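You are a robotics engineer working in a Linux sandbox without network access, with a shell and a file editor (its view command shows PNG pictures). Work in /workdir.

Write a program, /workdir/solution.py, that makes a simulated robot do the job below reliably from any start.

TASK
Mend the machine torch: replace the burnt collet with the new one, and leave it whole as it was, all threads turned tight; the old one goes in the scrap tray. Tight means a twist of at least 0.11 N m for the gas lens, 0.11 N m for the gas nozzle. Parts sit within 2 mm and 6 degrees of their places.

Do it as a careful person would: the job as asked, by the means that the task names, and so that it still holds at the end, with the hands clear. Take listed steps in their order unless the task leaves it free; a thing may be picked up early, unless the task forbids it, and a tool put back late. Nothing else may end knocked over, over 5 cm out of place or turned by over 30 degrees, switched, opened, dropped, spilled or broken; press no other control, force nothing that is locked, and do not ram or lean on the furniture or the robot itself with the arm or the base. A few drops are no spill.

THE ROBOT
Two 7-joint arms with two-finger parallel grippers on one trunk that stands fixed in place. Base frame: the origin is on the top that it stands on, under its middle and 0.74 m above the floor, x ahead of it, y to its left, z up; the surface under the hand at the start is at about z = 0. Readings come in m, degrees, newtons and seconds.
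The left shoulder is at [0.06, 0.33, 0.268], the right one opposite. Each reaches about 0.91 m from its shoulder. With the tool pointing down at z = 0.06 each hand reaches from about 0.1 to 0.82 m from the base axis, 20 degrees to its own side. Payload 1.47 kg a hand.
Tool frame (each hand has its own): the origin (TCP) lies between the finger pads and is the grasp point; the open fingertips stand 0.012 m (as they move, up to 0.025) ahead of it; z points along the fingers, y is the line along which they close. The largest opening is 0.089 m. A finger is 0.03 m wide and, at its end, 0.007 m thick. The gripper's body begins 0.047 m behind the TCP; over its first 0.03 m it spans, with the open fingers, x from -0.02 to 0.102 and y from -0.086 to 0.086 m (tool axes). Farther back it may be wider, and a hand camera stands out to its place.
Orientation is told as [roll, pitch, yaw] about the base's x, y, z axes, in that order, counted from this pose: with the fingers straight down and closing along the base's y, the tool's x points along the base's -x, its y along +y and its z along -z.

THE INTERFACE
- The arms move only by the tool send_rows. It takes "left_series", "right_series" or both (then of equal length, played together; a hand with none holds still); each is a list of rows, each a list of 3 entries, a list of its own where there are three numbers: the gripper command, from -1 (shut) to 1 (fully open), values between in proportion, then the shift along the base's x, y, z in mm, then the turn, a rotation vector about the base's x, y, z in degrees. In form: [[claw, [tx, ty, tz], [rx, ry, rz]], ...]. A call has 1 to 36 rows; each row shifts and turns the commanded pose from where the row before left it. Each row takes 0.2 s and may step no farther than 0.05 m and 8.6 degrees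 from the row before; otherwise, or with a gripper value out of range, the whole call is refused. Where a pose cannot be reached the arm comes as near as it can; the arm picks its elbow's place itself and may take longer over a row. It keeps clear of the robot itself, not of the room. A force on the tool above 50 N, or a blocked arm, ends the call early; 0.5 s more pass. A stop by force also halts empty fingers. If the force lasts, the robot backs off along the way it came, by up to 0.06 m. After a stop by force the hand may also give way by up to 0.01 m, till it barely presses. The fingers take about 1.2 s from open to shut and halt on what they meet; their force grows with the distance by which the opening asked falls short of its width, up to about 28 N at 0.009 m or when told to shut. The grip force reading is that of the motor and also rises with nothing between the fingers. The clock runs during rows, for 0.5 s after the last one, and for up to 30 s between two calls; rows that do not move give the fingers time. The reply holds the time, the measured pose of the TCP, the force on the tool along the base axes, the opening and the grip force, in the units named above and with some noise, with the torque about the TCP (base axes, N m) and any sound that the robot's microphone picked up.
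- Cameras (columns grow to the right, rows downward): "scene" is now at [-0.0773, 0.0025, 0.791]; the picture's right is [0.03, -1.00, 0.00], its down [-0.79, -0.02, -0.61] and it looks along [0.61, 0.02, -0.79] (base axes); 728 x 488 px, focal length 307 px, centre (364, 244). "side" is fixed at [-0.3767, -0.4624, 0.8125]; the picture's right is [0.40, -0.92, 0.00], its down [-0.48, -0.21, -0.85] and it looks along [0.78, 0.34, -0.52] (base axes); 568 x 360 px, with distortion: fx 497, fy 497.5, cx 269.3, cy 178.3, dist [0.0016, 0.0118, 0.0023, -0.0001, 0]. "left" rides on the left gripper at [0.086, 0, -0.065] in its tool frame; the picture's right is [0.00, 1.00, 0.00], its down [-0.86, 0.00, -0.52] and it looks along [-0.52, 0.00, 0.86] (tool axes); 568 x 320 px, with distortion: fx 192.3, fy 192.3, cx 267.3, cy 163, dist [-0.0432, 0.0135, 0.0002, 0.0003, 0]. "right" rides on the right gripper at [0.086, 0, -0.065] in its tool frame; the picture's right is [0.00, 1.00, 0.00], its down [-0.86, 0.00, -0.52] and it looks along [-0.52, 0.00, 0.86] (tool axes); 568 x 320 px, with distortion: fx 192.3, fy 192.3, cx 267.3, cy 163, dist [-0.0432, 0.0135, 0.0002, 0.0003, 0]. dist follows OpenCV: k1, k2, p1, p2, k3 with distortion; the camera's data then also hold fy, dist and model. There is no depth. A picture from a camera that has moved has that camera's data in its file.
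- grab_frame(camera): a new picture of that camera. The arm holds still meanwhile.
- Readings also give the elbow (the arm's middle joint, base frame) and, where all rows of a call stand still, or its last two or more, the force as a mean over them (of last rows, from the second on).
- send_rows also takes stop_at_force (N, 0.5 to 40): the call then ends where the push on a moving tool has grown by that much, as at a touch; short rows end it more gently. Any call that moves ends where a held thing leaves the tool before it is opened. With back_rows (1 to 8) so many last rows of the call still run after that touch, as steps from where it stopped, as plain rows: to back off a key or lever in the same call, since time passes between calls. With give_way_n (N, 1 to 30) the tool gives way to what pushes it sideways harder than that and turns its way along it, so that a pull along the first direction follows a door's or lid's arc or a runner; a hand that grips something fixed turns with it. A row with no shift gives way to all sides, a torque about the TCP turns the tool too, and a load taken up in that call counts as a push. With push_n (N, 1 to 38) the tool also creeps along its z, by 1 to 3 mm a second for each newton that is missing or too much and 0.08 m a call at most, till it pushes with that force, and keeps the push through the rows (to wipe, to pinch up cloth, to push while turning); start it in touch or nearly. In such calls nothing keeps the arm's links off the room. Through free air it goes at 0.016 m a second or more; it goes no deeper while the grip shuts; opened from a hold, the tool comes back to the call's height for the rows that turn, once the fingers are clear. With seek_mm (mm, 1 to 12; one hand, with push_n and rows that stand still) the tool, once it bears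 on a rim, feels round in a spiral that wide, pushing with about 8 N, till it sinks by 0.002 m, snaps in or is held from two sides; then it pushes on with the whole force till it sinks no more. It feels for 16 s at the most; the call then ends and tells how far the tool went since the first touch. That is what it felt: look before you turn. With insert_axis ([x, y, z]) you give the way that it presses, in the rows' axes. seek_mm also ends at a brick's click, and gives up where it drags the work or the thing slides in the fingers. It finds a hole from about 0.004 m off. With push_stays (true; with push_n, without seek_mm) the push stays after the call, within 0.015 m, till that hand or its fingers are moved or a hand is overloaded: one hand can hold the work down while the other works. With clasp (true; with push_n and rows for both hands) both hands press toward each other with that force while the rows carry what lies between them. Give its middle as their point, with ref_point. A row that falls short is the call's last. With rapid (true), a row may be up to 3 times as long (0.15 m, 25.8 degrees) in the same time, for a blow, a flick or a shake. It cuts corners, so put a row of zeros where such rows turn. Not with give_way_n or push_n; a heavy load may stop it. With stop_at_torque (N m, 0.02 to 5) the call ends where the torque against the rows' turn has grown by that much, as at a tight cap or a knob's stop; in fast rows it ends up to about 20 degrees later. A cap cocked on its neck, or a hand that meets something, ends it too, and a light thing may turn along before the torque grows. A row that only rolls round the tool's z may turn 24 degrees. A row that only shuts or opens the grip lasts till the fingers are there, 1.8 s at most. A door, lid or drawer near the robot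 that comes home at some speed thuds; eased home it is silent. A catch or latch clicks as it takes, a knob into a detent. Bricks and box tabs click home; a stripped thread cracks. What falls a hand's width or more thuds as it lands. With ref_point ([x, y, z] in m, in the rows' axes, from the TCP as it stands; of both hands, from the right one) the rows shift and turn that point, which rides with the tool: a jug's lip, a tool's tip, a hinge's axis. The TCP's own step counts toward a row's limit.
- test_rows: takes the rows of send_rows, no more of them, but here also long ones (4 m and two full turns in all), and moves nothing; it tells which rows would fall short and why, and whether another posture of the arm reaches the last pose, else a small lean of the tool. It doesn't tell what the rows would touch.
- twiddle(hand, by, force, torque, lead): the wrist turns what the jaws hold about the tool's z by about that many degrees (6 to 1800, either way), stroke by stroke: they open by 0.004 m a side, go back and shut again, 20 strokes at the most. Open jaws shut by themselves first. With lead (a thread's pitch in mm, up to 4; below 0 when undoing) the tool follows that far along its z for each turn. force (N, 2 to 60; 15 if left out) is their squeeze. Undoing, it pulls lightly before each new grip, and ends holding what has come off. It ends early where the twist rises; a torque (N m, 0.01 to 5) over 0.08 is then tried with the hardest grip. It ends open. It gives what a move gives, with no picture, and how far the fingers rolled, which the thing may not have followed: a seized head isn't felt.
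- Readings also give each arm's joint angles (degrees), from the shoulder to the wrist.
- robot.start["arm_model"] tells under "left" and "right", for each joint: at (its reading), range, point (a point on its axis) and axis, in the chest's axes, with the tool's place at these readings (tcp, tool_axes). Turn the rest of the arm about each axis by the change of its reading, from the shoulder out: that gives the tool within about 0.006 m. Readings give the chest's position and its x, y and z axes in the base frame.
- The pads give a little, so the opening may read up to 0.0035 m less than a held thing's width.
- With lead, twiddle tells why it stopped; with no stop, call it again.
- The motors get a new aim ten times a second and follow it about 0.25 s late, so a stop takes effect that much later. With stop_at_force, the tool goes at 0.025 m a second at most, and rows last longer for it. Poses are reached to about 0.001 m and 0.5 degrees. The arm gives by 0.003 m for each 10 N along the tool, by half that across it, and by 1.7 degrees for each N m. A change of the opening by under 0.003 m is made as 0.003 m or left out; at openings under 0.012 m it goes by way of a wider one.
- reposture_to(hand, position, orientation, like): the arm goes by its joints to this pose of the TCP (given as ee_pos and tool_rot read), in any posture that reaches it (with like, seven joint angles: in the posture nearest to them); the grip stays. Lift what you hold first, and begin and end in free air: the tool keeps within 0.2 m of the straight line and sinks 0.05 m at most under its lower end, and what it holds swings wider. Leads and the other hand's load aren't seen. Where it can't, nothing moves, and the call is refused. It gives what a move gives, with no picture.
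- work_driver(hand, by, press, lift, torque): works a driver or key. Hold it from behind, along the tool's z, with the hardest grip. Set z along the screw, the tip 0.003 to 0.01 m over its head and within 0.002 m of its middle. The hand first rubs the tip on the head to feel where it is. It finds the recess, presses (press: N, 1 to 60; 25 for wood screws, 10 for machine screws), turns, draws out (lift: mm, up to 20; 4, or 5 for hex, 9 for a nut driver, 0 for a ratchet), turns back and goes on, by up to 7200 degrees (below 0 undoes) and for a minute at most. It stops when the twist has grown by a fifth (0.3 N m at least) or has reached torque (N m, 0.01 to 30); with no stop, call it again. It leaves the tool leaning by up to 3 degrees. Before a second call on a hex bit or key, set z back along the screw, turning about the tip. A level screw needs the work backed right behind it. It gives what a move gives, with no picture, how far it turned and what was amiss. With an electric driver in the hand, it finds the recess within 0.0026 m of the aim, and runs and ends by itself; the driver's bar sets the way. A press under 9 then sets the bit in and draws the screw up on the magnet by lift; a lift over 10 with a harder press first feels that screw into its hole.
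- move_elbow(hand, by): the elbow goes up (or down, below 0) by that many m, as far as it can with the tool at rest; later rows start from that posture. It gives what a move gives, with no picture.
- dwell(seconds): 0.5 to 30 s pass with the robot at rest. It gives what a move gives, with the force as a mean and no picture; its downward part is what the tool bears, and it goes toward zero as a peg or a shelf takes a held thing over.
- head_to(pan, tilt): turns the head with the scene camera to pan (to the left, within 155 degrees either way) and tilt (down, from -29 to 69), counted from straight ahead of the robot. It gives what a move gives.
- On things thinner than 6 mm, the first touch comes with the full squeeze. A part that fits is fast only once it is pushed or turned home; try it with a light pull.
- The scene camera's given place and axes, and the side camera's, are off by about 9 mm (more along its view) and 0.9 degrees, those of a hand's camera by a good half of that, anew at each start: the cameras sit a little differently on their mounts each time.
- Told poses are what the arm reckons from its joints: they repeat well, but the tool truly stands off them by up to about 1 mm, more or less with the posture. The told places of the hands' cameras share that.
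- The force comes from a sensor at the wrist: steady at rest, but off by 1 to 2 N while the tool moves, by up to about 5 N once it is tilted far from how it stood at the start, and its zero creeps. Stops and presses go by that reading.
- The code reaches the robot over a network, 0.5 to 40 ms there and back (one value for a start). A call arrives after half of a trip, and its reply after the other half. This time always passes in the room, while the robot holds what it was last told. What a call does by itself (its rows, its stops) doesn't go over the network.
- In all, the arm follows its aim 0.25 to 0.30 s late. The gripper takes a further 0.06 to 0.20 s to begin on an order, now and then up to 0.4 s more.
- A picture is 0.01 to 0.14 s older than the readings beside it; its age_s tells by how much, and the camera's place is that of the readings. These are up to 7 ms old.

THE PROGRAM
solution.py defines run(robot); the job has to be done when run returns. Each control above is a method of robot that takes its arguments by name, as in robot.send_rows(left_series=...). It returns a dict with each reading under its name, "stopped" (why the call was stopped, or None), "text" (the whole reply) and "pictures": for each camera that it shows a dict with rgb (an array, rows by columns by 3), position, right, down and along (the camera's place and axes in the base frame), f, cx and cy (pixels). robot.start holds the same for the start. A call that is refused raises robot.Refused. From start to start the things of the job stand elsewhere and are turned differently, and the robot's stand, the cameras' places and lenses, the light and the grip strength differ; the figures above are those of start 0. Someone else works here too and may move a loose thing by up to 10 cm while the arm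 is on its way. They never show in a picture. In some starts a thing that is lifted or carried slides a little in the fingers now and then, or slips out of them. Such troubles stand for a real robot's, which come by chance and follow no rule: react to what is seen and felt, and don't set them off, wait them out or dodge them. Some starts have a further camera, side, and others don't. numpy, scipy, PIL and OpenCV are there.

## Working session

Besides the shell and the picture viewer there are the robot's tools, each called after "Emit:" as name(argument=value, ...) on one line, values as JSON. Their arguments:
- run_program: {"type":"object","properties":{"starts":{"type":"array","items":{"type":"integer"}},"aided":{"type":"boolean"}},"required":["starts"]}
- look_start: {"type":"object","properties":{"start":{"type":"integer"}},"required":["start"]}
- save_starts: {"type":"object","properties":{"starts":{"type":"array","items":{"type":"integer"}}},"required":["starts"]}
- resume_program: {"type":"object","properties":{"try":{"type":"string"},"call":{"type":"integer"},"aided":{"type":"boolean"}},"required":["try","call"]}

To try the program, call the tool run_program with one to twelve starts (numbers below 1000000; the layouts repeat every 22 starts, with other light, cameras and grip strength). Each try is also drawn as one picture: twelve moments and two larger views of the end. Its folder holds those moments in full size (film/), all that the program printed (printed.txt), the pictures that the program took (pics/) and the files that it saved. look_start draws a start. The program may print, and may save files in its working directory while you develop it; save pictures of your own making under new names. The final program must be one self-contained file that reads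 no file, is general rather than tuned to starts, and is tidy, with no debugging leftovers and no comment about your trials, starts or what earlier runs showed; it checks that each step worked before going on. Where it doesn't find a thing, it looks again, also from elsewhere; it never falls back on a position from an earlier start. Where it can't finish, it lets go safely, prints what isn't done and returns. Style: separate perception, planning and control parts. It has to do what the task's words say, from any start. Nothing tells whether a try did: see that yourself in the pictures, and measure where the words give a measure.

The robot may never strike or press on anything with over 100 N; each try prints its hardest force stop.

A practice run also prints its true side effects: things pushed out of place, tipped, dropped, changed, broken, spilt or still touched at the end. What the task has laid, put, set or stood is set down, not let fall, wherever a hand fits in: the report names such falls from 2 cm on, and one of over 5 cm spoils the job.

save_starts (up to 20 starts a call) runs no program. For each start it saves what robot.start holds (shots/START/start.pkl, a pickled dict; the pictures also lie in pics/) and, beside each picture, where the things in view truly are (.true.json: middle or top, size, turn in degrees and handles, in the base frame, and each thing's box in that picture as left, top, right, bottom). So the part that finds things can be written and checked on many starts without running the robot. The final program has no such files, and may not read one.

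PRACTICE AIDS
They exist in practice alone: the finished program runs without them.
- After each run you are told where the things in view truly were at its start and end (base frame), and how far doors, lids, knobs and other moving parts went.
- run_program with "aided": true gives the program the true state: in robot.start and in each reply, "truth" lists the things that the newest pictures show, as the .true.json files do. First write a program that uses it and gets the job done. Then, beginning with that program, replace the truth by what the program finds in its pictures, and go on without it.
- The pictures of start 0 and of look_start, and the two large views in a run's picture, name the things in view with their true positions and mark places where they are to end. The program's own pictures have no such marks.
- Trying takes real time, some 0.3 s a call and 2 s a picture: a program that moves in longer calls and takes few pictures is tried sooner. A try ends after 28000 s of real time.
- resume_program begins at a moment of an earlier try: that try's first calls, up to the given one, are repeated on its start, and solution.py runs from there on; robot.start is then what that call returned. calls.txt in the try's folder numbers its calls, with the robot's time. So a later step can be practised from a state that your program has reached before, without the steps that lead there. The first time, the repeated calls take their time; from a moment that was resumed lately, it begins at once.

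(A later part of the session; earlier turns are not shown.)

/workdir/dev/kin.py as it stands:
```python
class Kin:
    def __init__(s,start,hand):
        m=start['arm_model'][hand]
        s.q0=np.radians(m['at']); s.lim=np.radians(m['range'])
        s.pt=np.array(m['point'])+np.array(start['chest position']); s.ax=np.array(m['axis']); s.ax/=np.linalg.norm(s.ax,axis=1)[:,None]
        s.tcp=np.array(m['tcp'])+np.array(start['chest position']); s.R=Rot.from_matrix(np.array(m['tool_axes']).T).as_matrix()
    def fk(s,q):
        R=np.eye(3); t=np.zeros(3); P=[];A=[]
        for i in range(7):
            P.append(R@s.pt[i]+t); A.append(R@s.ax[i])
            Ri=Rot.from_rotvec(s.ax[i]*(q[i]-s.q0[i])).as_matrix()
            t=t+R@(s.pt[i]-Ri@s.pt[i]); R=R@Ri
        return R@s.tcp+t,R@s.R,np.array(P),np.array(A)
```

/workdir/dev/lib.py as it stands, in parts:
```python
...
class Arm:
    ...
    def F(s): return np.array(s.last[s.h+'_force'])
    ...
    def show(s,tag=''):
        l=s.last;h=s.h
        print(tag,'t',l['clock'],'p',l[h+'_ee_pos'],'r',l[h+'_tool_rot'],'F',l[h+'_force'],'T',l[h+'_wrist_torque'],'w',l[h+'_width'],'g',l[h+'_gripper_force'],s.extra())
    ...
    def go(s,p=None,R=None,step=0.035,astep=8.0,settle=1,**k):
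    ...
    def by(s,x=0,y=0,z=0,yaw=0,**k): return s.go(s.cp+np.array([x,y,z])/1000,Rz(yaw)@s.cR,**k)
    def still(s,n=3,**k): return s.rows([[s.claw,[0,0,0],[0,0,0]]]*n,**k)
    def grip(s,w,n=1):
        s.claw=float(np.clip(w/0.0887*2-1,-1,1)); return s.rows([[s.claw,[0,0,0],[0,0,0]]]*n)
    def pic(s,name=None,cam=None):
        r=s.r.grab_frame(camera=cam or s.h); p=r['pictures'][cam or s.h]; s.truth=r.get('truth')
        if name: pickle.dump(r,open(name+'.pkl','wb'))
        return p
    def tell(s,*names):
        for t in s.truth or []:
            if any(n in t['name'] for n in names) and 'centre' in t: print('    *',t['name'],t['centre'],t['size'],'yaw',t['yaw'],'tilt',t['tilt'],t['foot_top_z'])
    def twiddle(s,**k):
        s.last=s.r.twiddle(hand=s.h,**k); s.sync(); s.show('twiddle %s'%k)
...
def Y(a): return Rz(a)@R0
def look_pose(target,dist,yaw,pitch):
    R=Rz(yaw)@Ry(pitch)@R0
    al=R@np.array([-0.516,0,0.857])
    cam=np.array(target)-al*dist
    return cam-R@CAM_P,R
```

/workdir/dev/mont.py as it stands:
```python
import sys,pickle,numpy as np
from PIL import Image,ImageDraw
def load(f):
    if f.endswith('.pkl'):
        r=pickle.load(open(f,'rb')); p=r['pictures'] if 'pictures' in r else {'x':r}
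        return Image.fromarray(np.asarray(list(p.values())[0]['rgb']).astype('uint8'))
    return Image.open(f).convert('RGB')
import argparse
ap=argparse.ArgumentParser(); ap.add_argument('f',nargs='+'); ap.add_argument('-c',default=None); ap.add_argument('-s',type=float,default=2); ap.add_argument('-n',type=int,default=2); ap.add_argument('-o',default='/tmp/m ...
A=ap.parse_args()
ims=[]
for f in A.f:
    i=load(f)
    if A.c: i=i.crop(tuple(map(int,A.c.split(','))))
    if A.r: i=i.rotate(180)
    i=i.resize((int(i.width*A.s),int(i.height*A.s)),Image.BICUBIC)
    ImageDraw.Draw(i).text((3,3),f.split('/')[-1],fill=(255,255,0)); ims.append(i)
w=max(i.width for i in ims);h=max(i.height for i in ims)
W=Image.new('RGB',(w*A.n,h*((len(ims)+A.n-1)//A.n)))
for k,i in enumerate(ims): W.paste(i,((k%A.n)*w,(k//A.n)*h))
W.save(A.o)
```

Emit:
resume_program(try="006_start0", call=46, aided=true)

```text
start 0: the program ran to its end; ended at 144 s after 6 calls; force stops 0; side effects: wj nozzle is still touched; picture: runs/007_start0/film.png
truly, at the start (base frame, m): insulator ring middle [0.6, -0.075, 0.088], turned 0.0 degrees; new collet middle [0.429, -0.155, 0.016], turned -41.0 degrees; wire guide middle [0.634, -0.075, 0.12], turned 0.0 degrees; gas nozzle middle [0.6, -0.075, 0.118], turned 0.0 degrees; scrap top [0.39, 0.05, 0.004], turned 0.0 degrees; slotted block middle [0.4, -0.225, 0.014], turned 9.0 degrees; scrap tray middle [0.39, 0.05, 0.013], turned 0.0 degrees; leaflet middle [0.598, 0.224, 0.133], turned 1.0 degrees; spares holder middle [0.41, -0.07, 0.015], turned 0.0 degrees
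truly, at the end (base frame, m): insulator ring middle [0.6, -0.075, 0.088], turned 0.0 degrees; new collet middle [0.429, -0.155, 0.016], turned -41.0 degrees; wire guide middle [0.619, -0.221, 0.035], turned 0.0 degrees; gas nozzle middle [0.6, -0.075, 0.127], turned 8.0 degrees; scrap top [0.39, 0.05, 0.004], turned 0.0 degrees; spares holder middle [0.41, -0.07, 0.015], turned 0.0 degrees; scrap tray middle [0.39, 0.05, 0.013], turned 0.0 degrees; slotted block middle [0.4, -0.225, 0.014], turned 9.0 degrees; leaflet middle [0.598, 0.224, 0.133], turned 1.0 degrees
 t 57.7 p [0.6003, -0.0754, 0.1283] r [0.0, 0.0, -41.8] F [0.5, -0.9, 0.9] T [-0.24, 0.44, -0.02] w 0.036 g 28.0 taken
twiddle {'by': -360, 'lead': -2.0} t 91.3 p [0.6, -0.0752, 0.1297] r [0.0, -0.2, -41.7] F [0.1, 0.0, 0.2] T [0.0, 0.03, 0.0] w 0.0539 g 0.1 fingers rolled: -360.0 | strokes: 3
    * gas nozzle [0.6, -0.075, 0.12] [0.036, 0.036, 0.054] yaw 138.0 tilt 0 [0.093, 0.147]
twiddle {'by': -360, 'lead': -2.0} t 125.4 p [0.5995, -0.0748, 0.1311] r [0.5, 0.1, -41.8] F [-0.2, 0.2, 0.3] T [-0.02, -0.02, 0.0] w 0.0539 g 0.1 fingers rolled: -360.0 | strokes: 3
    * gas nozzle [0.6, -0.075, 0.122] [0.036, 0.036, 0.054] yaw 138.0 tilt 0 [0.095, 0.149]
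twiddle {'by': -360, 'lead': -2.0} t 143.7 p [0.5988, -0.075, 0.137] r [0.3, 0.0, 8.2] F [0.1, -0.3, -0.6] T [0.05, 0.04, 0.0] w 0.036 g 27.8 fingers rolled: -230.0 | strokes: 2 | stopped: it has come off its thread and is still held
    * gas nozzle [0.6, -0.075, 0.127] [0.036, 0.036, 0.054] yaw 8.0 tilt 0 [0.1, 0.154]
clock: 143.7
left_ee_pos: [0.3002, 0.15, 0.3495]
left_tool_rot: [-0.1, 0.1, 0.2]
left_force: [-0.1, 0.1, 0.0]
left_wrist_torque: [-0.03, -0.02, 0.01]
left_width: 0.0887
left_gripper_force: 0.1
left_joint angles: [38.6, -34.4, -1.3, 127.8, -0.6, 86.6, -142.2]
left_elbow: [-0.0349, 0.407, 0.539]
right_ee_pos: [0.5988, -0.075, 0.137]
right_tool_rot: [0.3, 0.0, 8.2]
right_force: [0.1, -0.3, -0.6]
right_wrist_torque: [0.05, 0.04, 0.0]
right_width: 0.036
right_gripper_force: 27.8
right_joint angles: [7.0, 30.9, 22.6, 92.7, -13.0, 58.9, -154.9]
right_elbow: [0.2478, -0.2869, 0.495]
chest position: [0.0, -0.0, 0.268]
chest axes: [[1.0, 0.0, 0.0], [0.0, 1.0, 0.0], [0.0, 0.0, 1.0]]
head pan, tilt: [1.8, 52.3]
fingers rolled: -230.0
strokes: 2
stopped: it has come off its thread and is still held
```

```bash
cd /workdir; tail -3 runs/007_start0/calls.txt; cat > dev/e6.py <<'E'
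def run(robot):
    a=Arm(robot,'right',claw=-1)
    a.show()
    a.go([0.6,-0.075,0.14],Y(8)); a.show()
    a.by(z=60,step=0.01); a.show(); a.pic('e0'); a.tell('nozzle','lens','elec','ring')
    a.go([0.53,-0.2,0.2],Y(-90)); a.go([0.53,-0.2,0.045]); a.pic('e1'); a.tell('nozzle')
    a.by(z=-15,stop_at_force=2); a.show('down')
    a.grip(0.055); a.by(z=50); a.pic('e2'); a.tell('nozzle')
    a.go([0.53,-0.2,0.2]); a.go([0.6,-0.075,0.19],Y(-180)); a.pic('e3'); a.tell('nozzle','lens','elec','ring','burnt')
    a.go([0.62,-0.075,0.2],Y(-270))
    p,R=look_pose((0.6,-0.075,0.11),0.15,-270,-40); a.go(p,R); a.pic('e4')
    a.go([0.6,-0.075,0.19],Y(-270)); a.go([0.6,-0.075,0.19],Y(-180))
    a.grip(0.04)
    a.go([0.6,-0.075,0.130],step=0.015); a.pic('e5')
    a.grip(0); a.still(); a.show('grip'); a.pic('e6')
    for k in range(12):
        a.twiddle(by=-120,lead=-1.5); a.pic(); a.tell('lens')
        if 'come off' in a.last['text']: break
    a.pic('e7')
E
cat dev/lib.py dev/kin.py dev/e6.py > solution.py
```

```text
50 125.5 s grab_frame
51 143.7 s twiddle
52 143.8 s grab_frame
```

Emit:
resume_program(try="007_start0", call=52, aided=true)

```text
start 0: the program ran to its end; ended at 420 s after 49 calls; force stops 0; side effects: none; picture: runs/008_start0/film.png
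truly, at the start (base frame, m): insulator ring middle [0.6, -0.075, 0.088], turned 0.0 degrees; new collet middle [0.429, -0.155, 0.016], turned -41.0 degrees; wire guide middle [0.634, -0.075, 0.12], turned 0.0 degrees; gas nozzle middle [0.6, -0.075, 0.118], turned 0.0 degrees; scrap top [0.39, 0.05, 0.004], turned 0.0 degrees; slotted block middle [0.4, -0.225, 0.014], turned 9.0 degrees; scrap tray middle [0.39, 0.05, 0.013], turned 0.0 degrees; leaflet middle [0.598, 0.224, 0.133], turned 1.0 degrees; spares holder middle [0.41, -0.07, 0.015], turned 0.0 degrees
truly, at the end (base frame, m): insulator ring middle [0.6, -0.075, 0.088], turned 0.0 degrees; new collet middle [0.429, -0.155, 0.016], turned -41.0 degrees; pointed tungsten electrode middle [0.6, -0.075, 0.118], turned 0.0 degrees; wire guide middle [0.619, -0.221, 0.035], turned 0.0 degrees; gas lens middle [0.6, -0.075, 0.117], turned 108.0 degrees; gas nozzle middle [0.53, -0.2, 0.027], turned -90.0 degrees; scrap top [0.39, 0.05, 0.004], turned 0.0 degrees; spares holder middle [0.41, -0.07, 0.015], turned 0.0 degrees; scrap tray middle [0.39, 0.05, 0.013], turned 0.0 degrees; slotted block middle [0.4, -0.225, 0.014], turned 9.0 degrees; leaflet middle [0.598, 0.224, 0.133], turned 1.0 degrees
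, -0.075, 0.114] [0.022, 0.022, 0.026] yaw -16.0 tilt 0 [0.1, 0.127]
twiddle {'by': -120, 'lead': -1.5} t 250.1 p [0.6, -0.075, 0.1323] r [-0.7, 0.6, -60.3] F [-0.2, 0.0, 0.3] T [0.01, -0.02, 0.0] w 0.0332 g 0.0 fingers rolled: -120.0 | strokes: 3
    * gas lens [0.6, -0.075, 0.114] [0.022, 0.022, 0.026] yaw 105.0 tilt 0 [0.101, 0.127]
twiddle {'by': -120, 'lead': -1.5} t 269.4 p [0.5997, -0.0743, 0.1332] r [-0.9, 0.5, -60.2] F [0.2, 0.1, 0.4] T [0.0, 0.03, -0.01] w 0.0341 g 0.0 fingers rolled: -120.0 | strokes: 3
    * gas lens [0.6, -0.075, 0.115] [0.022, 0.022, 0.026] yaw -135.0 tilt 0 [0.101, 0.128]
twiddle {'by': -120, 'lead': -1.5} t 288.1 p [0.6002, -0.075, 0.1336] r [-0.9, 0.4, -60.0] F [0.0, -0.2, 0.3] T [0.03, 0.01, 0.0] w 0.0341 g 0.2 fingers rolled: -120.0 | strokes: 3
    * gas lens [0.6, -0.075, 0.115] [0.022, 0.022, 0.026] yaw -15.0 tilt 0 [0.102, 0.128]
twiddle {'by': -120, 'lead': -1.5} t 306.8 p [0.6002, -0.0746, 0.1344] r [-1.0, 0.3, -60.1] F [0.2, -0.2, 0.3] T [0.05, 0.05, -0.01] w 0.0341 g 0.1 fingers rolled: -120.0 | strokes: 3
    * gas lens [0.6, -0.075, 0.116] [0.022, 0.022, 0.026] yaw 105.0 tilt 0 [0.102, 0.129]
twiddle {'by': -120, 'lead': -1.5} t 325.6 p [0.6, -0.0743, 0.1355] r [-0.9, 0.4, -59.9] F [0.3, 0.2, 0.0] T [-0.02, 0.05, 0.0] w 0.0341 g 0.1 fingers rolled: -120.0 | strokes: 3
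    * gas lens [0.6, -0.075, 0.116] [0.022, 0.022, 0.026] yaw -135.0 tilt 0 [0.103, 0.129]
twiddle {'by': -120, 'lead': -1.5} t 343.4 p [0.5998, -0.074, 0.136] r [-1.1, 0.0, -59.6] F [0.0, -0.1, 0.0] T [0.03, 0.0, -0.01] w 0.0341 g 0.0 fingers rolled: -120.0 | strokes: 3
    * gas lens [0.6, -0.075, 0.117] [0.022, 0.022, 0.026] yaw -15.0 tilt 0 [0.103, 0.13]
twiddle {'by': -120, 'lead': -1.5} t 362.9 p [0.5994, -0.0731, 0.1367] r [-1.3, 0.0, -59.3] F [0.3, 0.0, 0.4] T [0.01, 0.06, 0.0] w 0.0341 g 0.0 fingers rolled: -120.0 | strokes: 3
    * gas lens [0.6, -0.075, 0.117] [0.022, 0.022, 0.026] yaw 106.0 tilt 0 [0.104, 0.13]
twiddle {'by': -120, 'lead': -1.5} t 387.5 p [0.5999, -0.0749, 0.1373] r [-0.1, 1.0, 0.6] F [0.1, 0.1, 0.4] T [0.0, 0.03, 0.0] w 0.0341 g 0.0 fingers rolled: -120.0 | strokes: 3
    * gas lens [0.6, -0.075, 0.117] [0.022, 0.022, 0.026] yaw 108.0 tilt 0 [0.104, 0.13]
twiddle {'by': -120, 'lead': -1.5} t 420.3 p [0.5996, -0.075, 0.1379] r [0.0, 1.0, 0.3] F [0.4, -0.1, 0.3] T [0.03, 0.07, 0.0] w 0.0341 g 0.0 fingers rolled: -120.0 | strokes: 3
    * gas lens [0.6, -0.075, 0.117] [0.022, 0.022, 0.026] yaw 108.0 tilt 0 [0.104, 0.13]
```

```bash
cd /workdir/runs/008_start0; head -24 printed.txt | cut -c1-260; python3 ../../dev/mont.py e0.pkl e2.pkl e3.pkl e4.pkl e6.pkl e7.pkl -c 170,60,370,260 -s 3 -n 3 -r 0
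```

```text
 t 143.8 p [0.5988, -0.075, 0.1368] r [0.3, 0.0, 8.2] F [-0.1, -0.1, -0.6] T [0.02, 0.01, 0.0] w 0.036 g 28.0 taken
 t 144.7 p [0.6, -0.075, 0.1407] r [0.3, 0.0, 8.2] F [-0.3, -0.1, -0.6] T [0.02, -0.03, 0.0] w 0.036 g 28.4 
 t 146.7 p [0.6003, -0.0755, 0.201] r [0.3, -0.1, 8.2] F [0.0, -0.1, -0.6] T [0.01, 0.02, -0.01] w 0.036 g 27.9 
    * insulator ring [0.6, -0.075, 0.088] [0.036, 0.036, 0.006] yaw 0.0 tilt 0 [0.085, 0.091]
    * pointed tungsten electrode [0.6, -0.075, 0.118] [0.004, 0.004, 0.067] yaw 0.0 tilt 0 [0.085, 0.152]
    * gas lens [0.6, -0.075, 0.112] [0.022, 0.022, 0.026] yaw 0.0 tilt 0 [0.099, 0.125]
    * gas nozzle [0.601, -0.075, 0.191] [0.036, 0.036, 0.054] yaw 8.0 tilt 0 [0.164, 0.218]
    * gas nozzle [0.53, -0.2, 0.036] [0.036, 0.036, 0.054] yaw -90.0 tilt 0 [0.009, 0.063]
down t 153.2 p [0.5301, -0.1997, 0.0366] r [0.1, -0.1, -89.7] F [-0.7, -0.3, 0.7] T [0.03, 0.02, 0.01] w 0.036 g 27.6 stopped in row 2 (right hand): the force on the tool changed by as much as was asked; the commanded pose now lies on the row's line, as far al
    * gas nozzle [0.53, -0.2, 0.027] [0.036, 0.036, 0.054] yaw -90.0 tilt 0 [0.0, 0.054]
    * insulator ring [0.6, -0.075, 0.088] [0.036, 0.036, 0.006] yaw 0.0 tilt 0 [0.085, 0.091]
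    * pointed tungsten electrode [0.6, -0.075, 0.118] [0.004, 0.004, 0.067] yaw 0.0 tilt 0 [0.085, 0.152]
    * gas lens [0.6, -0.075, 0.112] [0.022, 0.022, 0.026] yaw 0.0 tilt 0 [0.099, 0.125]
    * gas nozzle [0.53, -0.2, 0.027] [0.036, 0.036, 0.054] yaw -90.0 tilt 0 [0.0, 0.054]
grip t 175.6 p [0.6, -0.075, 0.13] r [0.0, 0.2, -180.0] F [0.3, 0.8, 0.6] T [-0.01, 0.03, 0.0] w 0.0223 g 27.8 
twiddle {'by': -120, 'lead': -1.5} t 193.6 p [0.6002, -0.0751, 0.1304] r [0.0, 0.2, -60.6] F [0.1, 0.0, -0.1] T [0.0, 0.03, 0.0] w 0.0341 g 0.1 fingers rolled: -120.0 | strokes: 3
    * gas lens [0.6, -0.075, 0.113] [0.022, 0.022, 0.026] yaw 105.0 tilt 0 [0.099, 0.126]
twiddle {'by': -120, 'lead': -1.5} t 212.7 p [0.5993, -0.0738, 0.1313] r [-0.1, 0.4, -60.6] F [0.4, -0.1, 0.0] T [0.03, 0.08, 0.0] w 0.0341 g 0.0 fingers rolled: -120.0 | strokes: 3
    * gas lens [0.6, -0.075, 0.113] [0.022, 0.022, 0.026] yaw -136.0 tilt 0 [0.1, 0.126]
twiddle {'by': -120, 'lead': -1.5} t 231.7 p [0.6001, -0.0754, 0.1319] r [-0.4, 0.6, -60.5] F [-0.1, -0.1, 0.0] T [0.03, 0.0, 0.0] w 0.0332 g 0.1 fingers rolled: -120.0 | strokes: 3
    * gas lens [0.6, -0.075, 0.114] [0.022, 0.022, 0.026] yaw -16.0 tilt 0 [0.1, 0.127]
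twiddle {'by': -120, 'lead': -1.5} t 250.1 p [0.6, -0.075, 0.1323] r [-0.7, 0.6, -60.3] F [-0.2, 0.0, 0.3] T [0.01, -0.02, 0.0] w 0.0332 g 0.0 fingers rolled: -120.0 | strokes: 3
    * gas lens [0.6, -0.075, 0.114] [0.022, 0.022, 0.026] yaw 105.0 tilt 0 [0.101, 0.127]
twiddle {'by': -120, 'lead': -1.5} t 269.4 p [0.5997, -0.0743, 0.1332] r [-0.9, 0.5, -60.2] F [0.2, 0.1, 0.4] T [0.0, 0.03, -0.01] w 0.0341 g 0.0 fingers rolled: -120.0 | strokes: 3
```

View /tmp/m.png

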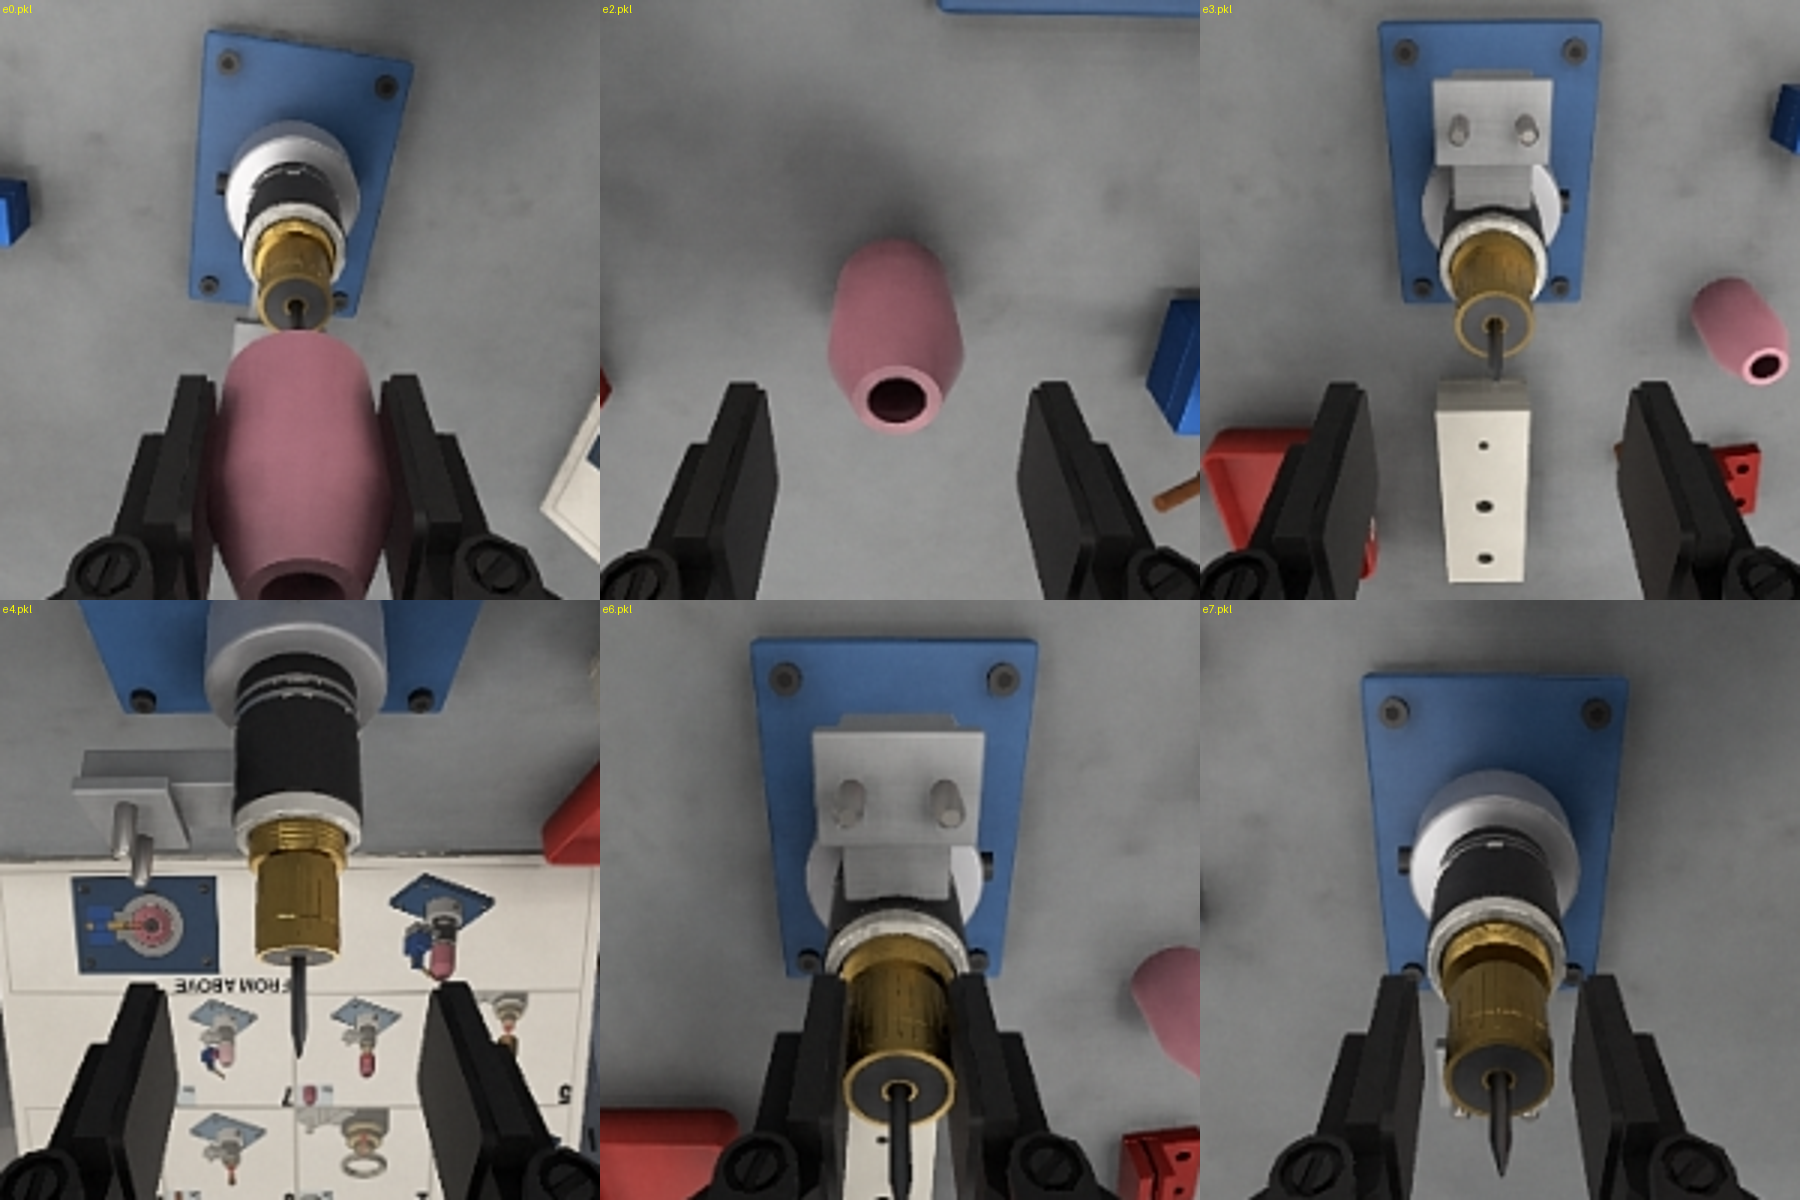

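```bash
cd /workdir; tail -2 runs/008_start0/calls.txt; cat > dev/e7.py <<'E'
def run(robot):
    a=Arm(robot,'right',claw=0.034/0.0887*2-1)
    a.show()
    a.go([0.6,-0.075,0.135],Y(-180+30)); a.show()
    a.grip(0); a.still(); a.show('grip')
    for k in range(5):
        a.by(z=1,settle=3,stop_at_force=6); a.show('pull')
        if a.last['stopped']: break
    a.pic('f0'); a.tell('lens','elec')
    if a.F[2]>-2:
        a.by(z=20,stop_at_force=6); a.show(); a.pic('f1'); a.tell('lens','elec','burnt')
        a.by(z=45,stop_at_force=6); a.show(); a.pic('f2'); a.tell('lens','elec','burnt')
E
cat dev/lib.py dev/kin.py dev/e7.py > solution.py
```

```text
100 420.4 s grab_frame
101 420.4 s grab_frame
```

Emit:
resume_program(try="008_start0", call=101, aided=true)

```text
start 0: the program ran to its end; ended at 440 s after 13 calls; force stops 0; side effects: wj lens is still touched; picture: runs/009_start0/film.png
truly, at the start (base frame, m): insulator ring middle [0.6, -0.075, 0.088], turned 0.0 degrees; new collet middle [0.429, -0.155, 0.016], turned -41.0 degrees; wire guide middle [0.634, -0.075, 0.12], turned 0.0 degrees; gas nozzle middle [0.6, -0.075, 0.118], turned 0.0 degrees; scrap top [0.39, 0.05, 0.004], turned 0.0 degrees; slotted block middle [0.4, -0.225, 0.014], turned 9.0 degrees; scrap tray middle [0.39, 0.05, 0.013], turned 0.0 degrees; leaflet middle [0.598, 0.224, 0.133], turned 1.0 degrees; spares holder middle [0.41, -0.07, 0.015], turned 0.0 degrees
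truly, at the end (base frame, m): insulator ring middle [0.6, -0.075, 0.088], turned 0.0 degrees; new collet middle [0.429, -0.155, 0.016], turned -41.0 degrees; pointed tungsten electrode middle [0.6, -0.075, 0.118], turned 0.0 degrees; wire guide middle [0.619, -0.221, 0.035], turned 0.0 degrees; gas lens middle [0.6, -0.075, 0.187], turned 108.0 degrees; gas nozzle middle [0.53, -0.2, 0.027], turned -90.0 degrees; burnt collet middle [0.6, -0.075, 0.102], turned 0.0 degrees; scrap top [0.39, 0.05, 0.004], turned 0.0 degrees; spares holder middle [0.41, -0.07, 0.015], turned 0.0 degrees; scrap tray middle [0.39, 0.05, 0.013], turned 0.0 degrees; slotted block middle [0.4, -0.225, 0.014], turned 9.0 degrees; leaflet middle [0.598, 0.224, 0.133], turned 1.0 degrees
 t 420.4 p [0.5997, -0.075, 0.1378] r [0.0, 1.0, 0.3] F [0.3, -0.1, 0.1] T [0.02, 0.06, 0.0] w 0.0341 g 0.0 taken
 t 425.0 p [0.5994, -0.0753, 0.1362] r [-0.2, -0.2, -149.9] F [0.2, -0.1, 0.3] T [0.02, 0.04, -0.01] w 0.0341 g 0.1 
grip t 427.5 p [0.5994, -0.0753, 0.1362] r [-0.2, -0.2, -149.8] F [-0.2, 0.3, 0.5] T [0.01, 0.03, 0.01] w 0.022 g 28.0 
pull t 429.6 p [0.5996, -0.0756, 0.1369] r [-0.2, -0.2, -149.8] F [-0.1, -0.4, -0.1] T [0.06, 0.02, -0.01] w 0.022 g 27.3 
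pull t 431.2 p [0.5994, -0.0754, 0.139] r [-0.1, -0.1, -149.9] F [0.6, 0.3, -0.3] T [-0.05, 0.09, 0.0] w 0.022 g 27.8 
pull t 433.3 p [0.5994, -0.0755, 0.1385] r [-0.1, -0.1, -149.9] F [0.4, 0.3, -0.4] T [-0.04, 0.07, -0.01] w 0.022 g 28.1 
pull t 434.7 p [0.5995, -0.0755, 0.1405] r [-0.1, -0.1, -149.9] F [0.5, 0.2, -0.3] T [-0.02, 0.08, 0.0] w 0.022 g 27.6 
pull t 436.0 p [0.5995, -0.0755, 0.141] r [-0.1, 0.0, -149.9] F [0.2, -0.1, 0.0] T [0.02, 0.05, 0.0] w 0.022 g 28.1 
    * pointed tungsten electrode [0.6, -0.075, 0.118] [0.004, 0.004, 0.067] yaw 0.0 tilt 0 [0.085, 0.152]
    * gas lens [0.6, -0.075, 0.122] [0.022, 0.022, 0.026] yaw 108.0 tilt 0 [0.109, 0.135]
 t 437.6 p [0.5999, -0.0747, 0.1618] r [-0.1, 0.0, -149.9] F [0.4, 0.2, -0.1] T [-0.03, 0.06, 0.0] w 0.022 g 27.9 
    * gas lens [0.6, -0.075, 0.142] [0.022, 0.022, 0.026] yaw 108.0 tilt 0 [0.129, 0.155]
    * burnt collet [0.6, -0.075, 0.102] [0.013, 0.013, 0.031] yaw 0.0 tilt 0 [0.086, 0.117]
 t 440.2 p [0.5993, -0.0753, 0.2068] r [-0.1, 0.0, -149.8] F [0.2, 0.0, -0.2] T [0.0, 0.05, 0.0] w 0.022 g 28.2 
    * pointed tungsten electrode [0.6, -0.075, 0.118] [0.004, 0.004, 0.067] yaw 0.0 tilt 0 [0.085, 0.152]
    * gas lens [0.6, -0.075, 0.187] [0.022, 0.022, 0.026] yaw 108.0 tilt 0 [0.174, 0.2]
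    * burnt collet [0.6, -0.075, 0.102] [0.013, 0.013, 0.031] yaw 0.0 tilt 0 [0.086, 0.117]
```

```bash
cd /workdir; cat > dev/cam.py <<'E'
import numpy as np, pickle, cv2
from scipy.spatial.transform import Rotation as Rot
from scipy.optimize import least_squares
def loadpic(f):
    r=pickle.load(open(f,'rb')); p=list(r['pictures'].values())[0]; return p
def camRp(p,cal=None):
    R=np.array([p['right'],p['down'],p['along']]).T; R=Rot.from_matrix(R).as_matrix(); t=np.array(p['position'],float)
    if cal is not None:
        t=t+R@cal[:3]; R=R@Rot.from_rotvec(cal[3:6]).as_matrix()
    return R,t
def proj(p,X,cal=None):
    R,t=camRp(p,cal); c=(np.atleast_2d(X)-t)@R; x=c[:,0]/c[:,2]; y=c[:,1]/c[:,2]
    k1,k2,p1,p2,k3=p.get('dist',[0]*5); r2=x*x+y*y; d=1+k1*r2+k2*r2*r2+k3*r2**3
    xd=x*d+2*p1*x*y+p2*(r2+2*x*x); yd=y*d+p1*(r2+2*y*y)+2*p2*x*y
    return np.c_[p['f']*xd+p['cx'],p.get('fy',p['f'])*yd+p['cy']]
def ray(p,uv,cal=None):
    R,t=camRp(p,cal); K=np.array([[p['f'],0,p['cx']],[0,p.get('fy',p['f']),p['cy']],[0,0,1]])
    n=cv2.undistortPointsIter(np.array(uv,float).reshape(-1,1,2),K,np.array(p.get('dist',[0]*5),float),None,None,(3,50,1e-9)).reshape(-1,2)
    return t,np.c_[n,np.ones(len(n))]@R.T
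def onz(p,uv,z,cal=None):
    t,d=ray(p,uv,cal); return t+d*((z-t[2])/d[:,2])[:,None]
def ortho(p,c,z,half,res=0.00025,cal=None):
    hx,hy=half
    xs=np.arange(-hx,hx+1e-9,res); ys=np.arange(hy,-hy-1e-9,-res)
    X,Y=np.meshgrid(xs+c[0],ys+c[1]); uv=proj(p,np.c_[X.ravel(),Y.ravel(),np.full(X.size,z)],cal).astype('float32')
    return cv2.remap(np.asarray(p['rgb']),uv[:,0].reshape(X.shape),uv[:,1].reshape(X.shape),cv2.INTER_CUBIC),X,Y
def darkblob(p,uv,r):
    g=np.asarray(p['rgb']).astype(float).max(2)
    c=np.array(uv,float)
    yy,xx=np.mgrid[:g.shape[0],:g.shape[1]]
    for it in range(6):
        d=np.hypot(xx-c[0],yy-c[1]); m=d<r
        if m.sum()<4: return None
        ring=(d>r*0.85)&(d<r*1.15); bg=np.median(g[ring]); lo=np.percentile(g[m],5)
        w=np.clip((bg-g[m])/(bg-lo+1e-6)*1.5-0.25,0,1)
        c=np.array([(xx[m]*w).sum(),(yy[m]*w).sum()])/w.sum()
    return c
E
cat > /tmp/t.py <<'E'
import sys; sys.path.insert(0,'dev')
from cam import *
from PIL import Image
fs=['runs/005_start0/b%d.pkl'%i for i in (1,2,3,4,5,6)]+['runs/008_start0/e3.pkl','runs/004_start0/a6.pkl']
ims=[]
for f in fs:
    p=loadpic(f)
    a=ortho(p,(0.61,-0.075),0.012,(0.08,0.06),0.0004)[0]; b=ortho(p,(0.41,-0.07),0.03,(0.09,0.06),0.0004)[0]
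    ims.append(np.hstack([b,a]))
Image.fromarray(np.hstack([np.vstack(ims[:4]),np.vstack(ims[4:])])).save('/tmp/m.png')
E
python3 /tmp/t.py
```

```text
(no output)
```

View /tmp/m.png

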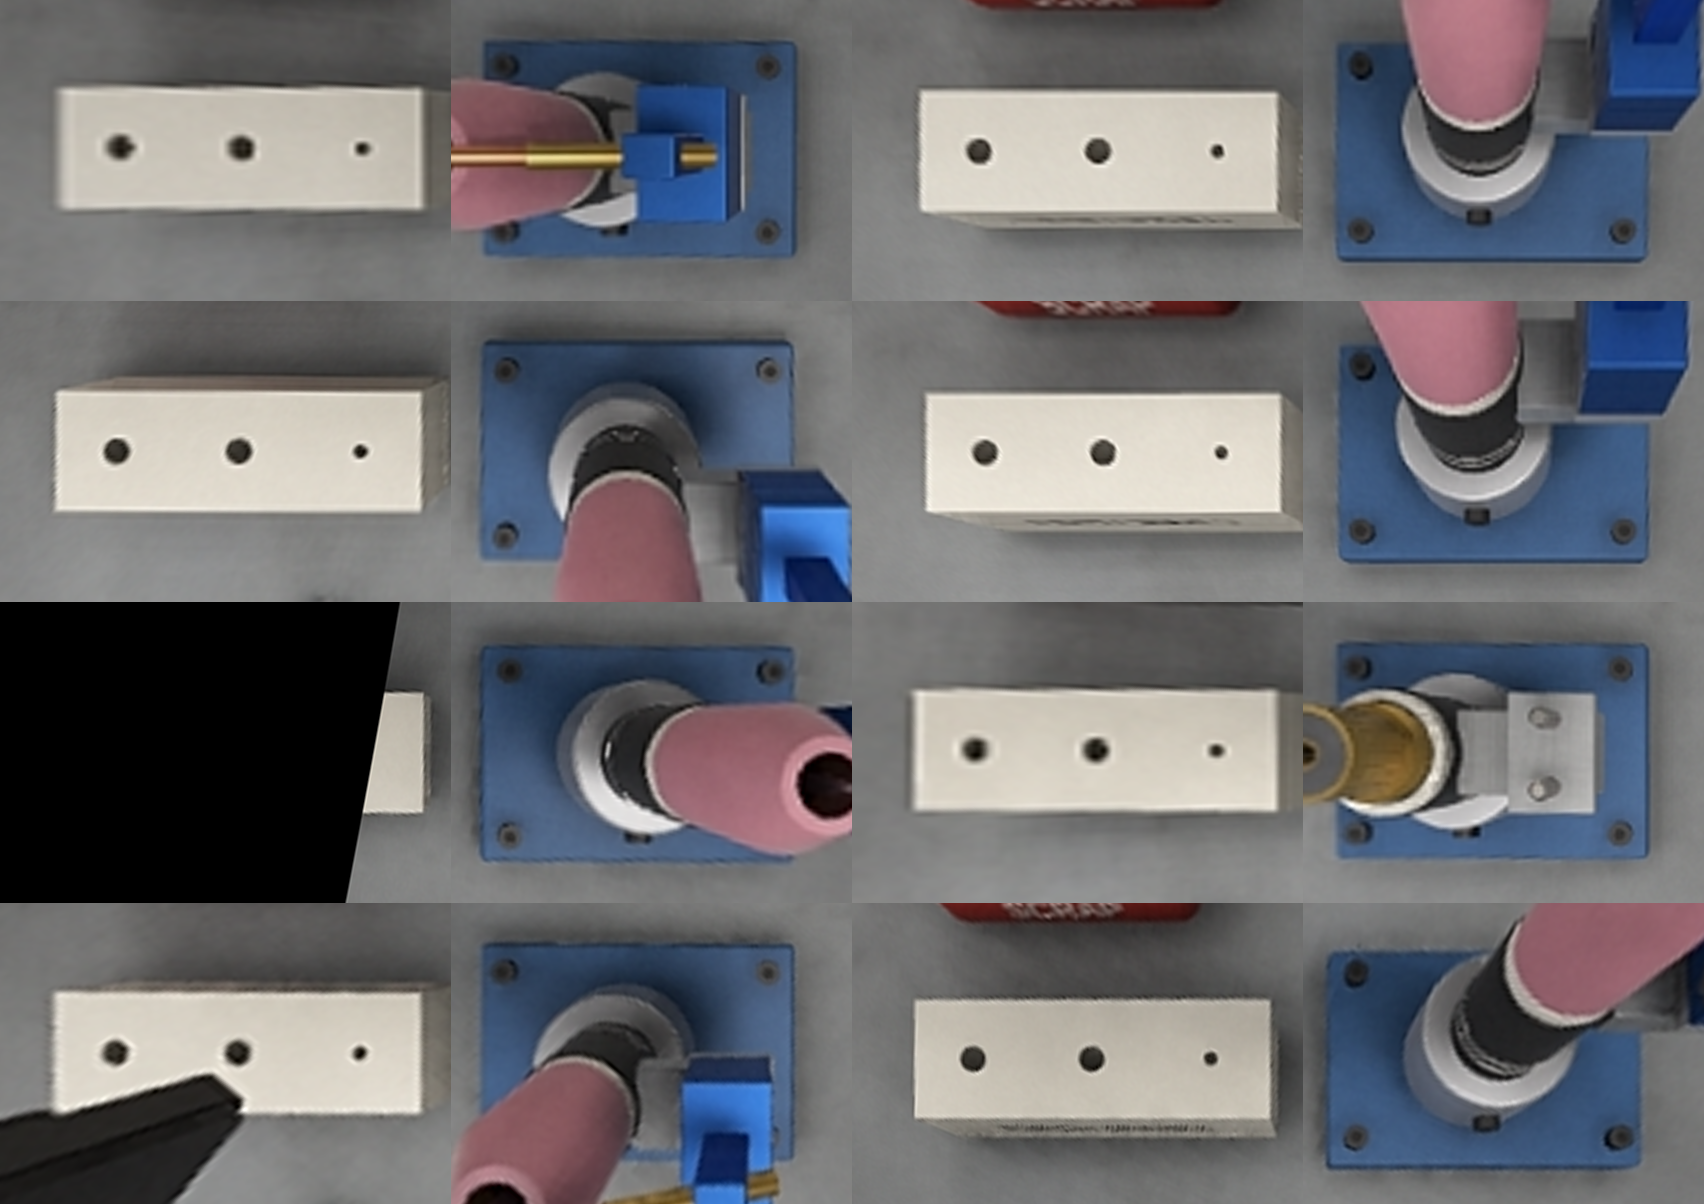

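```bash
cd /workdir; cat > /tmp/t.py <<'E'
import sys; sys.path.insert(0,'dev')
from cam import *
np.set_printoptions(precision=4,suppress=True)
D='runs/005_start0/'
views={D+'b1.pkl':'h0 h1 h2 s0 s1',D+'b2.pkl':'h0 h1 h2 s0 s2 s3 n',D+'b3.pkl':'s0 s2 s3 n',D+'b4.pkl':'h0 h1 h2 s0 s2 n',D+'b5.pkl':'h0 h1 h2 s1 s2 s3 n',D+'b6.pkl':'h0 h1 h2 s1 s2 s3 n','runs/008_start0/e3.pkl':'h0 h1 h2 s0 s1','runs/004_start0/a6.pkl':'h0 h1 h2 s1 s2 s3 n','runs/004_start0/a1.pkl':'s2 s3 n','runs/004_start0/a2.pkl':'s0 s1 s2 s3 n','runs/004_start0/a3.pkl':'h0 h1 h2 s1 s2 s3 n','runs/004_start0/a8.pkl':'h0 h1'}
P={'h0':([0.46,-0.07,0.03],0.007),'h1':([0.41,-0.07,0.03],0.009),'h2':([0.36,-0.07,0.03],0.009),'s0':([0.66,-0.041,0.015],0.008),'s1':([0.66,-0.109,0.015],0.008),'s2':([0.55,-0.041,0.015],0.008),'s3':([0.55,-0.109,0.015],0.008),'n':([0.6,-0.075,0.145],0.0095)}
cal=np.zeros(6); names=list(P); X=np.array([P[n][0] for n in names])
for it in range(3):
    obs=[]
    for f,l in views.items():
        p=loadpic(f)
        for n in l.split():
            x=X[names.index(n)]; uv=proj(p,x,cal)[0]; R,t=camRp(p,cal); r=P[n][1]*p['f']/((x-t)@R)[2]
            if it==0: r*=1.6
            c=darkblob(p,uv,r)
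            if c is not None: obs.append((p,names.index(n),c,f))
    def res(v):
        Xs=v[6:].reshape(-1,3); r=[proj(p,Xs[k],v[:6])[0]-c for p,k,c,f in obs]
        return np.r_[np.ravel(r),(Xs[:3,2]-0.03)*3e4]
    s=least_squares(res,np.r_[cal,X.ravel()],loss='soft_l1',f_scale=0.3,x_scale=1e-3); cal=s.x[:6]; X=s.x[6:].reshape(-1,3)
    print(cal,np.median(np.abs(s.fun)))
for n,x in zip(names,X): print(n,x)
for (p,k,c,f),r in zip(obs,s.fun[:-3].reshape(-1,2)):
    if np.abs(r).max()>0.5: print(f,names[k],r)
np.save('/tmp/cal0.npy',cal)
E
python3 /tmp/t.py
cat > dev/e8.py <<'E'
def run(robot):
    a=Arm(robot,'right',claw=-1)
    a.go([0.55,-0.28,0.207],Y(-150)); a.go([0.55,-0.28,0.04]); a.pic('g0'); a.tell('lens')
    a.by(z=-15,stop_at_force=2); a.show('down')
    a.grip(0.04); a.by(z=50); a.pic('g1'); a.tell('lens')
    a.go([0.55,-0.28,0.2]); a.go([0.6,-0.075,0.2],Y(-180)); a.pic('g2')
    a.go([0.62,-0.075,0.2],Y(-270))
    p,R=look_pose((0.6,-0.075,0.11),0.15,-270,-40); a.go(p,R); a.pic('g3')
    a.go([0.6,-0.075,0.19],Y(-270)); a.go([0.6,-0.075,0.19],Y(-180))
    a.grip(0.025)
    a.go([0.6,-0.075,0.155],step=0.015); a.pic('g4')
    a.grip(0); a.still(); a.show('grip'); a.pic('g5')
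    for k in range(4):
        a.by(z=3,settle=3); a.show('pull')
    a.by(z=35,step=0.005); a.show(); a.pic('g6'); a.tell('elec','burnt')
    a.go([0.46,-0.07,0.2]); a.go([0.46,-0.07,0.106]); a.pic('g7'); a.tell('elec')
    a.by(z=-40,stop_at_force=2); a.show('down'); a.pic('g8'); a.tell('elec')
E
cat dev/lib.py dev/kin.py dev/e8.py > solution.py; tail -1 runs/009_start0/calls.txt
```

```text
[-0.0023  0.0034 -0.0087  0.0055  0.0094  0.0004] 0.292813912765439
[-0.0022  0.0026 -0.0092  0.0021  0.0092  0.0009] 0.08825234147985839
[-0.0021  0.0025 -0.0092  0.002   0.0091  0.001 ] 0.08910403465100103
h0 [ 0.46 -0.07  0.03]
h1 [ 0.4099 -0.07    0.03  ]
h2 [ 0.3599 -0.0701  0.03  ]
s0 [ 0.6587 -0.0408  0.0132]
s1 [ 0.659  -0.1086  0.0135]
s2 [ 0.5513 -0.0409  0.0135]
s3 [ 0.5512 -0.1086  0.0131]
n [ 0.6002 -0.075   0.1453]
runs/004_start0/a6.pkl n [0.0993 0.518 ]
114 440.3 s grab_frame
```

Emit:
resume_program(try="009_start0", call=114, aided=true)

```text
start 0: the program ran to its end; ended at 480 s after 32 calls; force stops 0; side effects: wj electrode is still touched; picture: runs/010_start0/film.png
truly, at the start (base frame, m): insulator ring middle [0.6, -0.075, 0.088], turned 0.0 degrees; new collet middle [0.429, -0.155, 0.016], turned -41.0 degrees; wire guide middle [0.634, -0.075, 0.12], turned 0.0 degrees; gas nozzle middle [0.6, -0.075, 0.118], turned 0.0 degrees; scrap top [0.39, 0.05, 0.004], turned 0.0 degrees; slotted block middle [0.4, -0.225, 0.014], turned 9.0 degrees; scrap tray middle [0.39, 0.05, 0.013], turned 0.0 degrees; leaflet middle [0.598, 0.224, 0.133], turned 1.0 degrees; spares holder middle [0.41, -0.07, 0.015], turned 0.0 degrees
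truly, at the end (base frame, m): insulator ring middle [0.6, -0.075, 0.088], turned 0.0 degrees; new collet middle [0.429, -0.155, 0.016], turned -41.0 degrees; pointed tungsten electrode middle [0.46, -0.07, 0.04], turned 0.0 degrees; wire guide middle [0.619, -0.221, 0.035], turned 0.0 degrees; gas lens middle [0.551, -0.279, 0.013], turned 108.0 degrees; gas nozzle middle [0.53, -0.2, 0.027], turned -90.0 degrees; scrap top [0.39, 0.05, 0.004], turned 0.0 degrees; spares holder middle [0.41, -0.07, 0.015], turned 0.0 degrees; scrap tray middle [0.39, 0.05, 0.013], turned 0.0 degrees; slotted block middle [0.4, -0.225, 0.014], turned 9.0 degrees; leaflet middle [0.598, 0.224, 0.133], turned 1.0 degrees
    * gas lens [0.55, -0.28, 0.02] [0.022, 0.022, 0.026] yaw 108.0 tilt 0 [0.007, 0.033]
down t 445.7 p [0.5504, -0.2796, 0.0325] r [0.0, -0.1, -150.1] F [0.2, 0.1, 0.4] T [-0.03, 0.09, 0.0] w 0.022 g 27.9 stopped in row 1 (right hand): the force on the tool changed by as much as was asked; the commanded pose now lies on the row's line, as far along as the tool got
    * gas lens [0.551, -0.279, 0.013] [0.022, 0.022, 0.026] yaw 108.0 tilt 0 [0.0, 0.026]
grip t 467.1 p [0.5995, -0.0749, 0.1548] r [0.0, 0.1, -179.9] F [0.2, 0.0, 0.5] T [0.0, 0.04, 0.0] w 0.004 g 25.1 
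pull t 468.5 p [0.5993, -0.0751, 0.1579] r [0.0, 0.1, -179.9] F [0.3, -0.2, 0.0] T [0.03, 0.05, 0.0] w 0.004 g 25.4 
pull t 469.8 p [0.5995, -0.075, 0.1613] r [0.0, 0.1, -179.9] F [0.3, 0.0, 0.2] T [-0.01, 0.05, 0.0] w 0.004 g 25.3 
pull t 471.2 p [0.5995, -0.075, 0.164] r [0.0, 0.1, -179.9] F [0.2, 0.4, 0.2] T [-0.05, 0.04, -0.01] w 0.004 g 25.5 
pull t 472.6 p [0.5995, -0.0752, 0.167] r [0.0, 0.1, -179.9] F [0.3, 0.1, 0.2] T [-0.01, 0.06, 0.0] w 0.004 g 25.4 
 t 474.9 p [0.5997, -0.0748, 0.203] r [0.0, 0.2, -179.9] F [0.6, 0.2, 0.2] T [-0.02, 0.09, 0.0] w 0.004 g 25.1 
    * pointed tungsten electrode [0.6, -0.075, 0.166] [0.004, 0.004, 0.067] yaw 0.0 tilt 0 [0.133, 0.2]
    * burnt collet [0.6, -0.075, 0.102] [0.013, 0.013, 0.031] yaw 1.0 tilt 0 [0.086, 0.117]
    * pointed tungsten electrode [0.46, -0.07, 0.069] [0.004, 0.004, 0.067] yaw 0.0 tilt 0 [0.035, 0.102]
down t 480.3 p [0.4598, -0.0692, 0.0765] r [0.0, 0.2, -180.0] F [0.8, -0.1, 0.8] T [0.0, 0.01, 0.0] w 0.004 g 25.3 stopped in row 2 (right hand): the force on the tool changed by as much as was asked; the commanded pose now lies on the row's line, as far along as the tool got
    * pointed tungsten electrode [0.46, -0.07, 0.04] [0.004, 0.004, 0.067] yaw 0.0 tilt 2 [0.006, 0.073]
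```

```bash
cd /workdir; cat > dev/e9.py <<'E'
def run(robot):
    a=Arm(robot,'right',claw=-1)
    a.grip(0.025); a.pic('h0'); a.tell('elec'); a.by(z=45); a.pic('h1'); a.tell('elec')
    a.go([0.46,-0.07,0.18]); a.go([0.6,-0.075,0.18]); a.grip(0.03); a.pic('h2')
    a.go([0.6,-0.075,0.133],step=0.015); a.pic('h3')
    a.grip(0); a.still(); a.show('grip'); a.pic('h4')
    for k in range(3):
        a.by(z=3,settle=3); a.show('pull')
    a.by(z=30,step=0.005); a.show(); a.pic('h5'); a.tell('elec','burnt')
    a.go([0.39,0.05,0.18]); a.go([0.39,0.05,0.058]); a.pic('h6'); a.tell('burnt')
    a.by(z=-15,stop_at_force=2); a.show('down')
    a.grip(0.03); a.by(z=50); a.pic('h7'); a.tell('burnt')
    a.go([0.39,0.05,0.15]); a.go([0.429,-0.155,0.15]); a.go([0.429,-0.155,0.085]); a.pic('h8'); a.tell('new')
    a.go([0.429,-0.155,0.047],step=0.015); a.grip(0); a.show('grip'); a.pic('h9'); a.tell('new')
    a.go([0.429,-0.155,0.18]); a.go([0.6,-0.075,0.18]); a.pic('i0'); a.tell('new')
    a.go([0.6,-0.075,0.16]); a.pic('i1'); a.tell('new')
    a.by(z=-35,stop_at_force=2); a.show('down'); a.pic('i2'); a.tell('new')
    a.grip(0.03); a.by(z=40); a.pic('i3'); a.tell('new')
    a.go([0.6,-0.075,0.19]); a.go([0.46,-0.07,0.19]); a.go([0.46,-0.07,0.076],step=0.02); a.grip(0); a.show('grip'); a.pic('i4'); a.tell('elec')
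    a.go([0.46,-0.07,0.21],step=0.02); a.go([0.6,-0.075,0.21]); a.go([0.6,-0.075,0.192]); a.pic('i5'); a.tell('elec')
    a.by(z=-45,stop_at_force=2); a.show('down'); a.pic('i6'); a.tell('new','elec')
E
cat dev/lib.py dev/kin.py dev/e9.py > solution.py; tail -1 runs/010_start0/calls.txt
```

```text
146 480.3 s grab_frame
```

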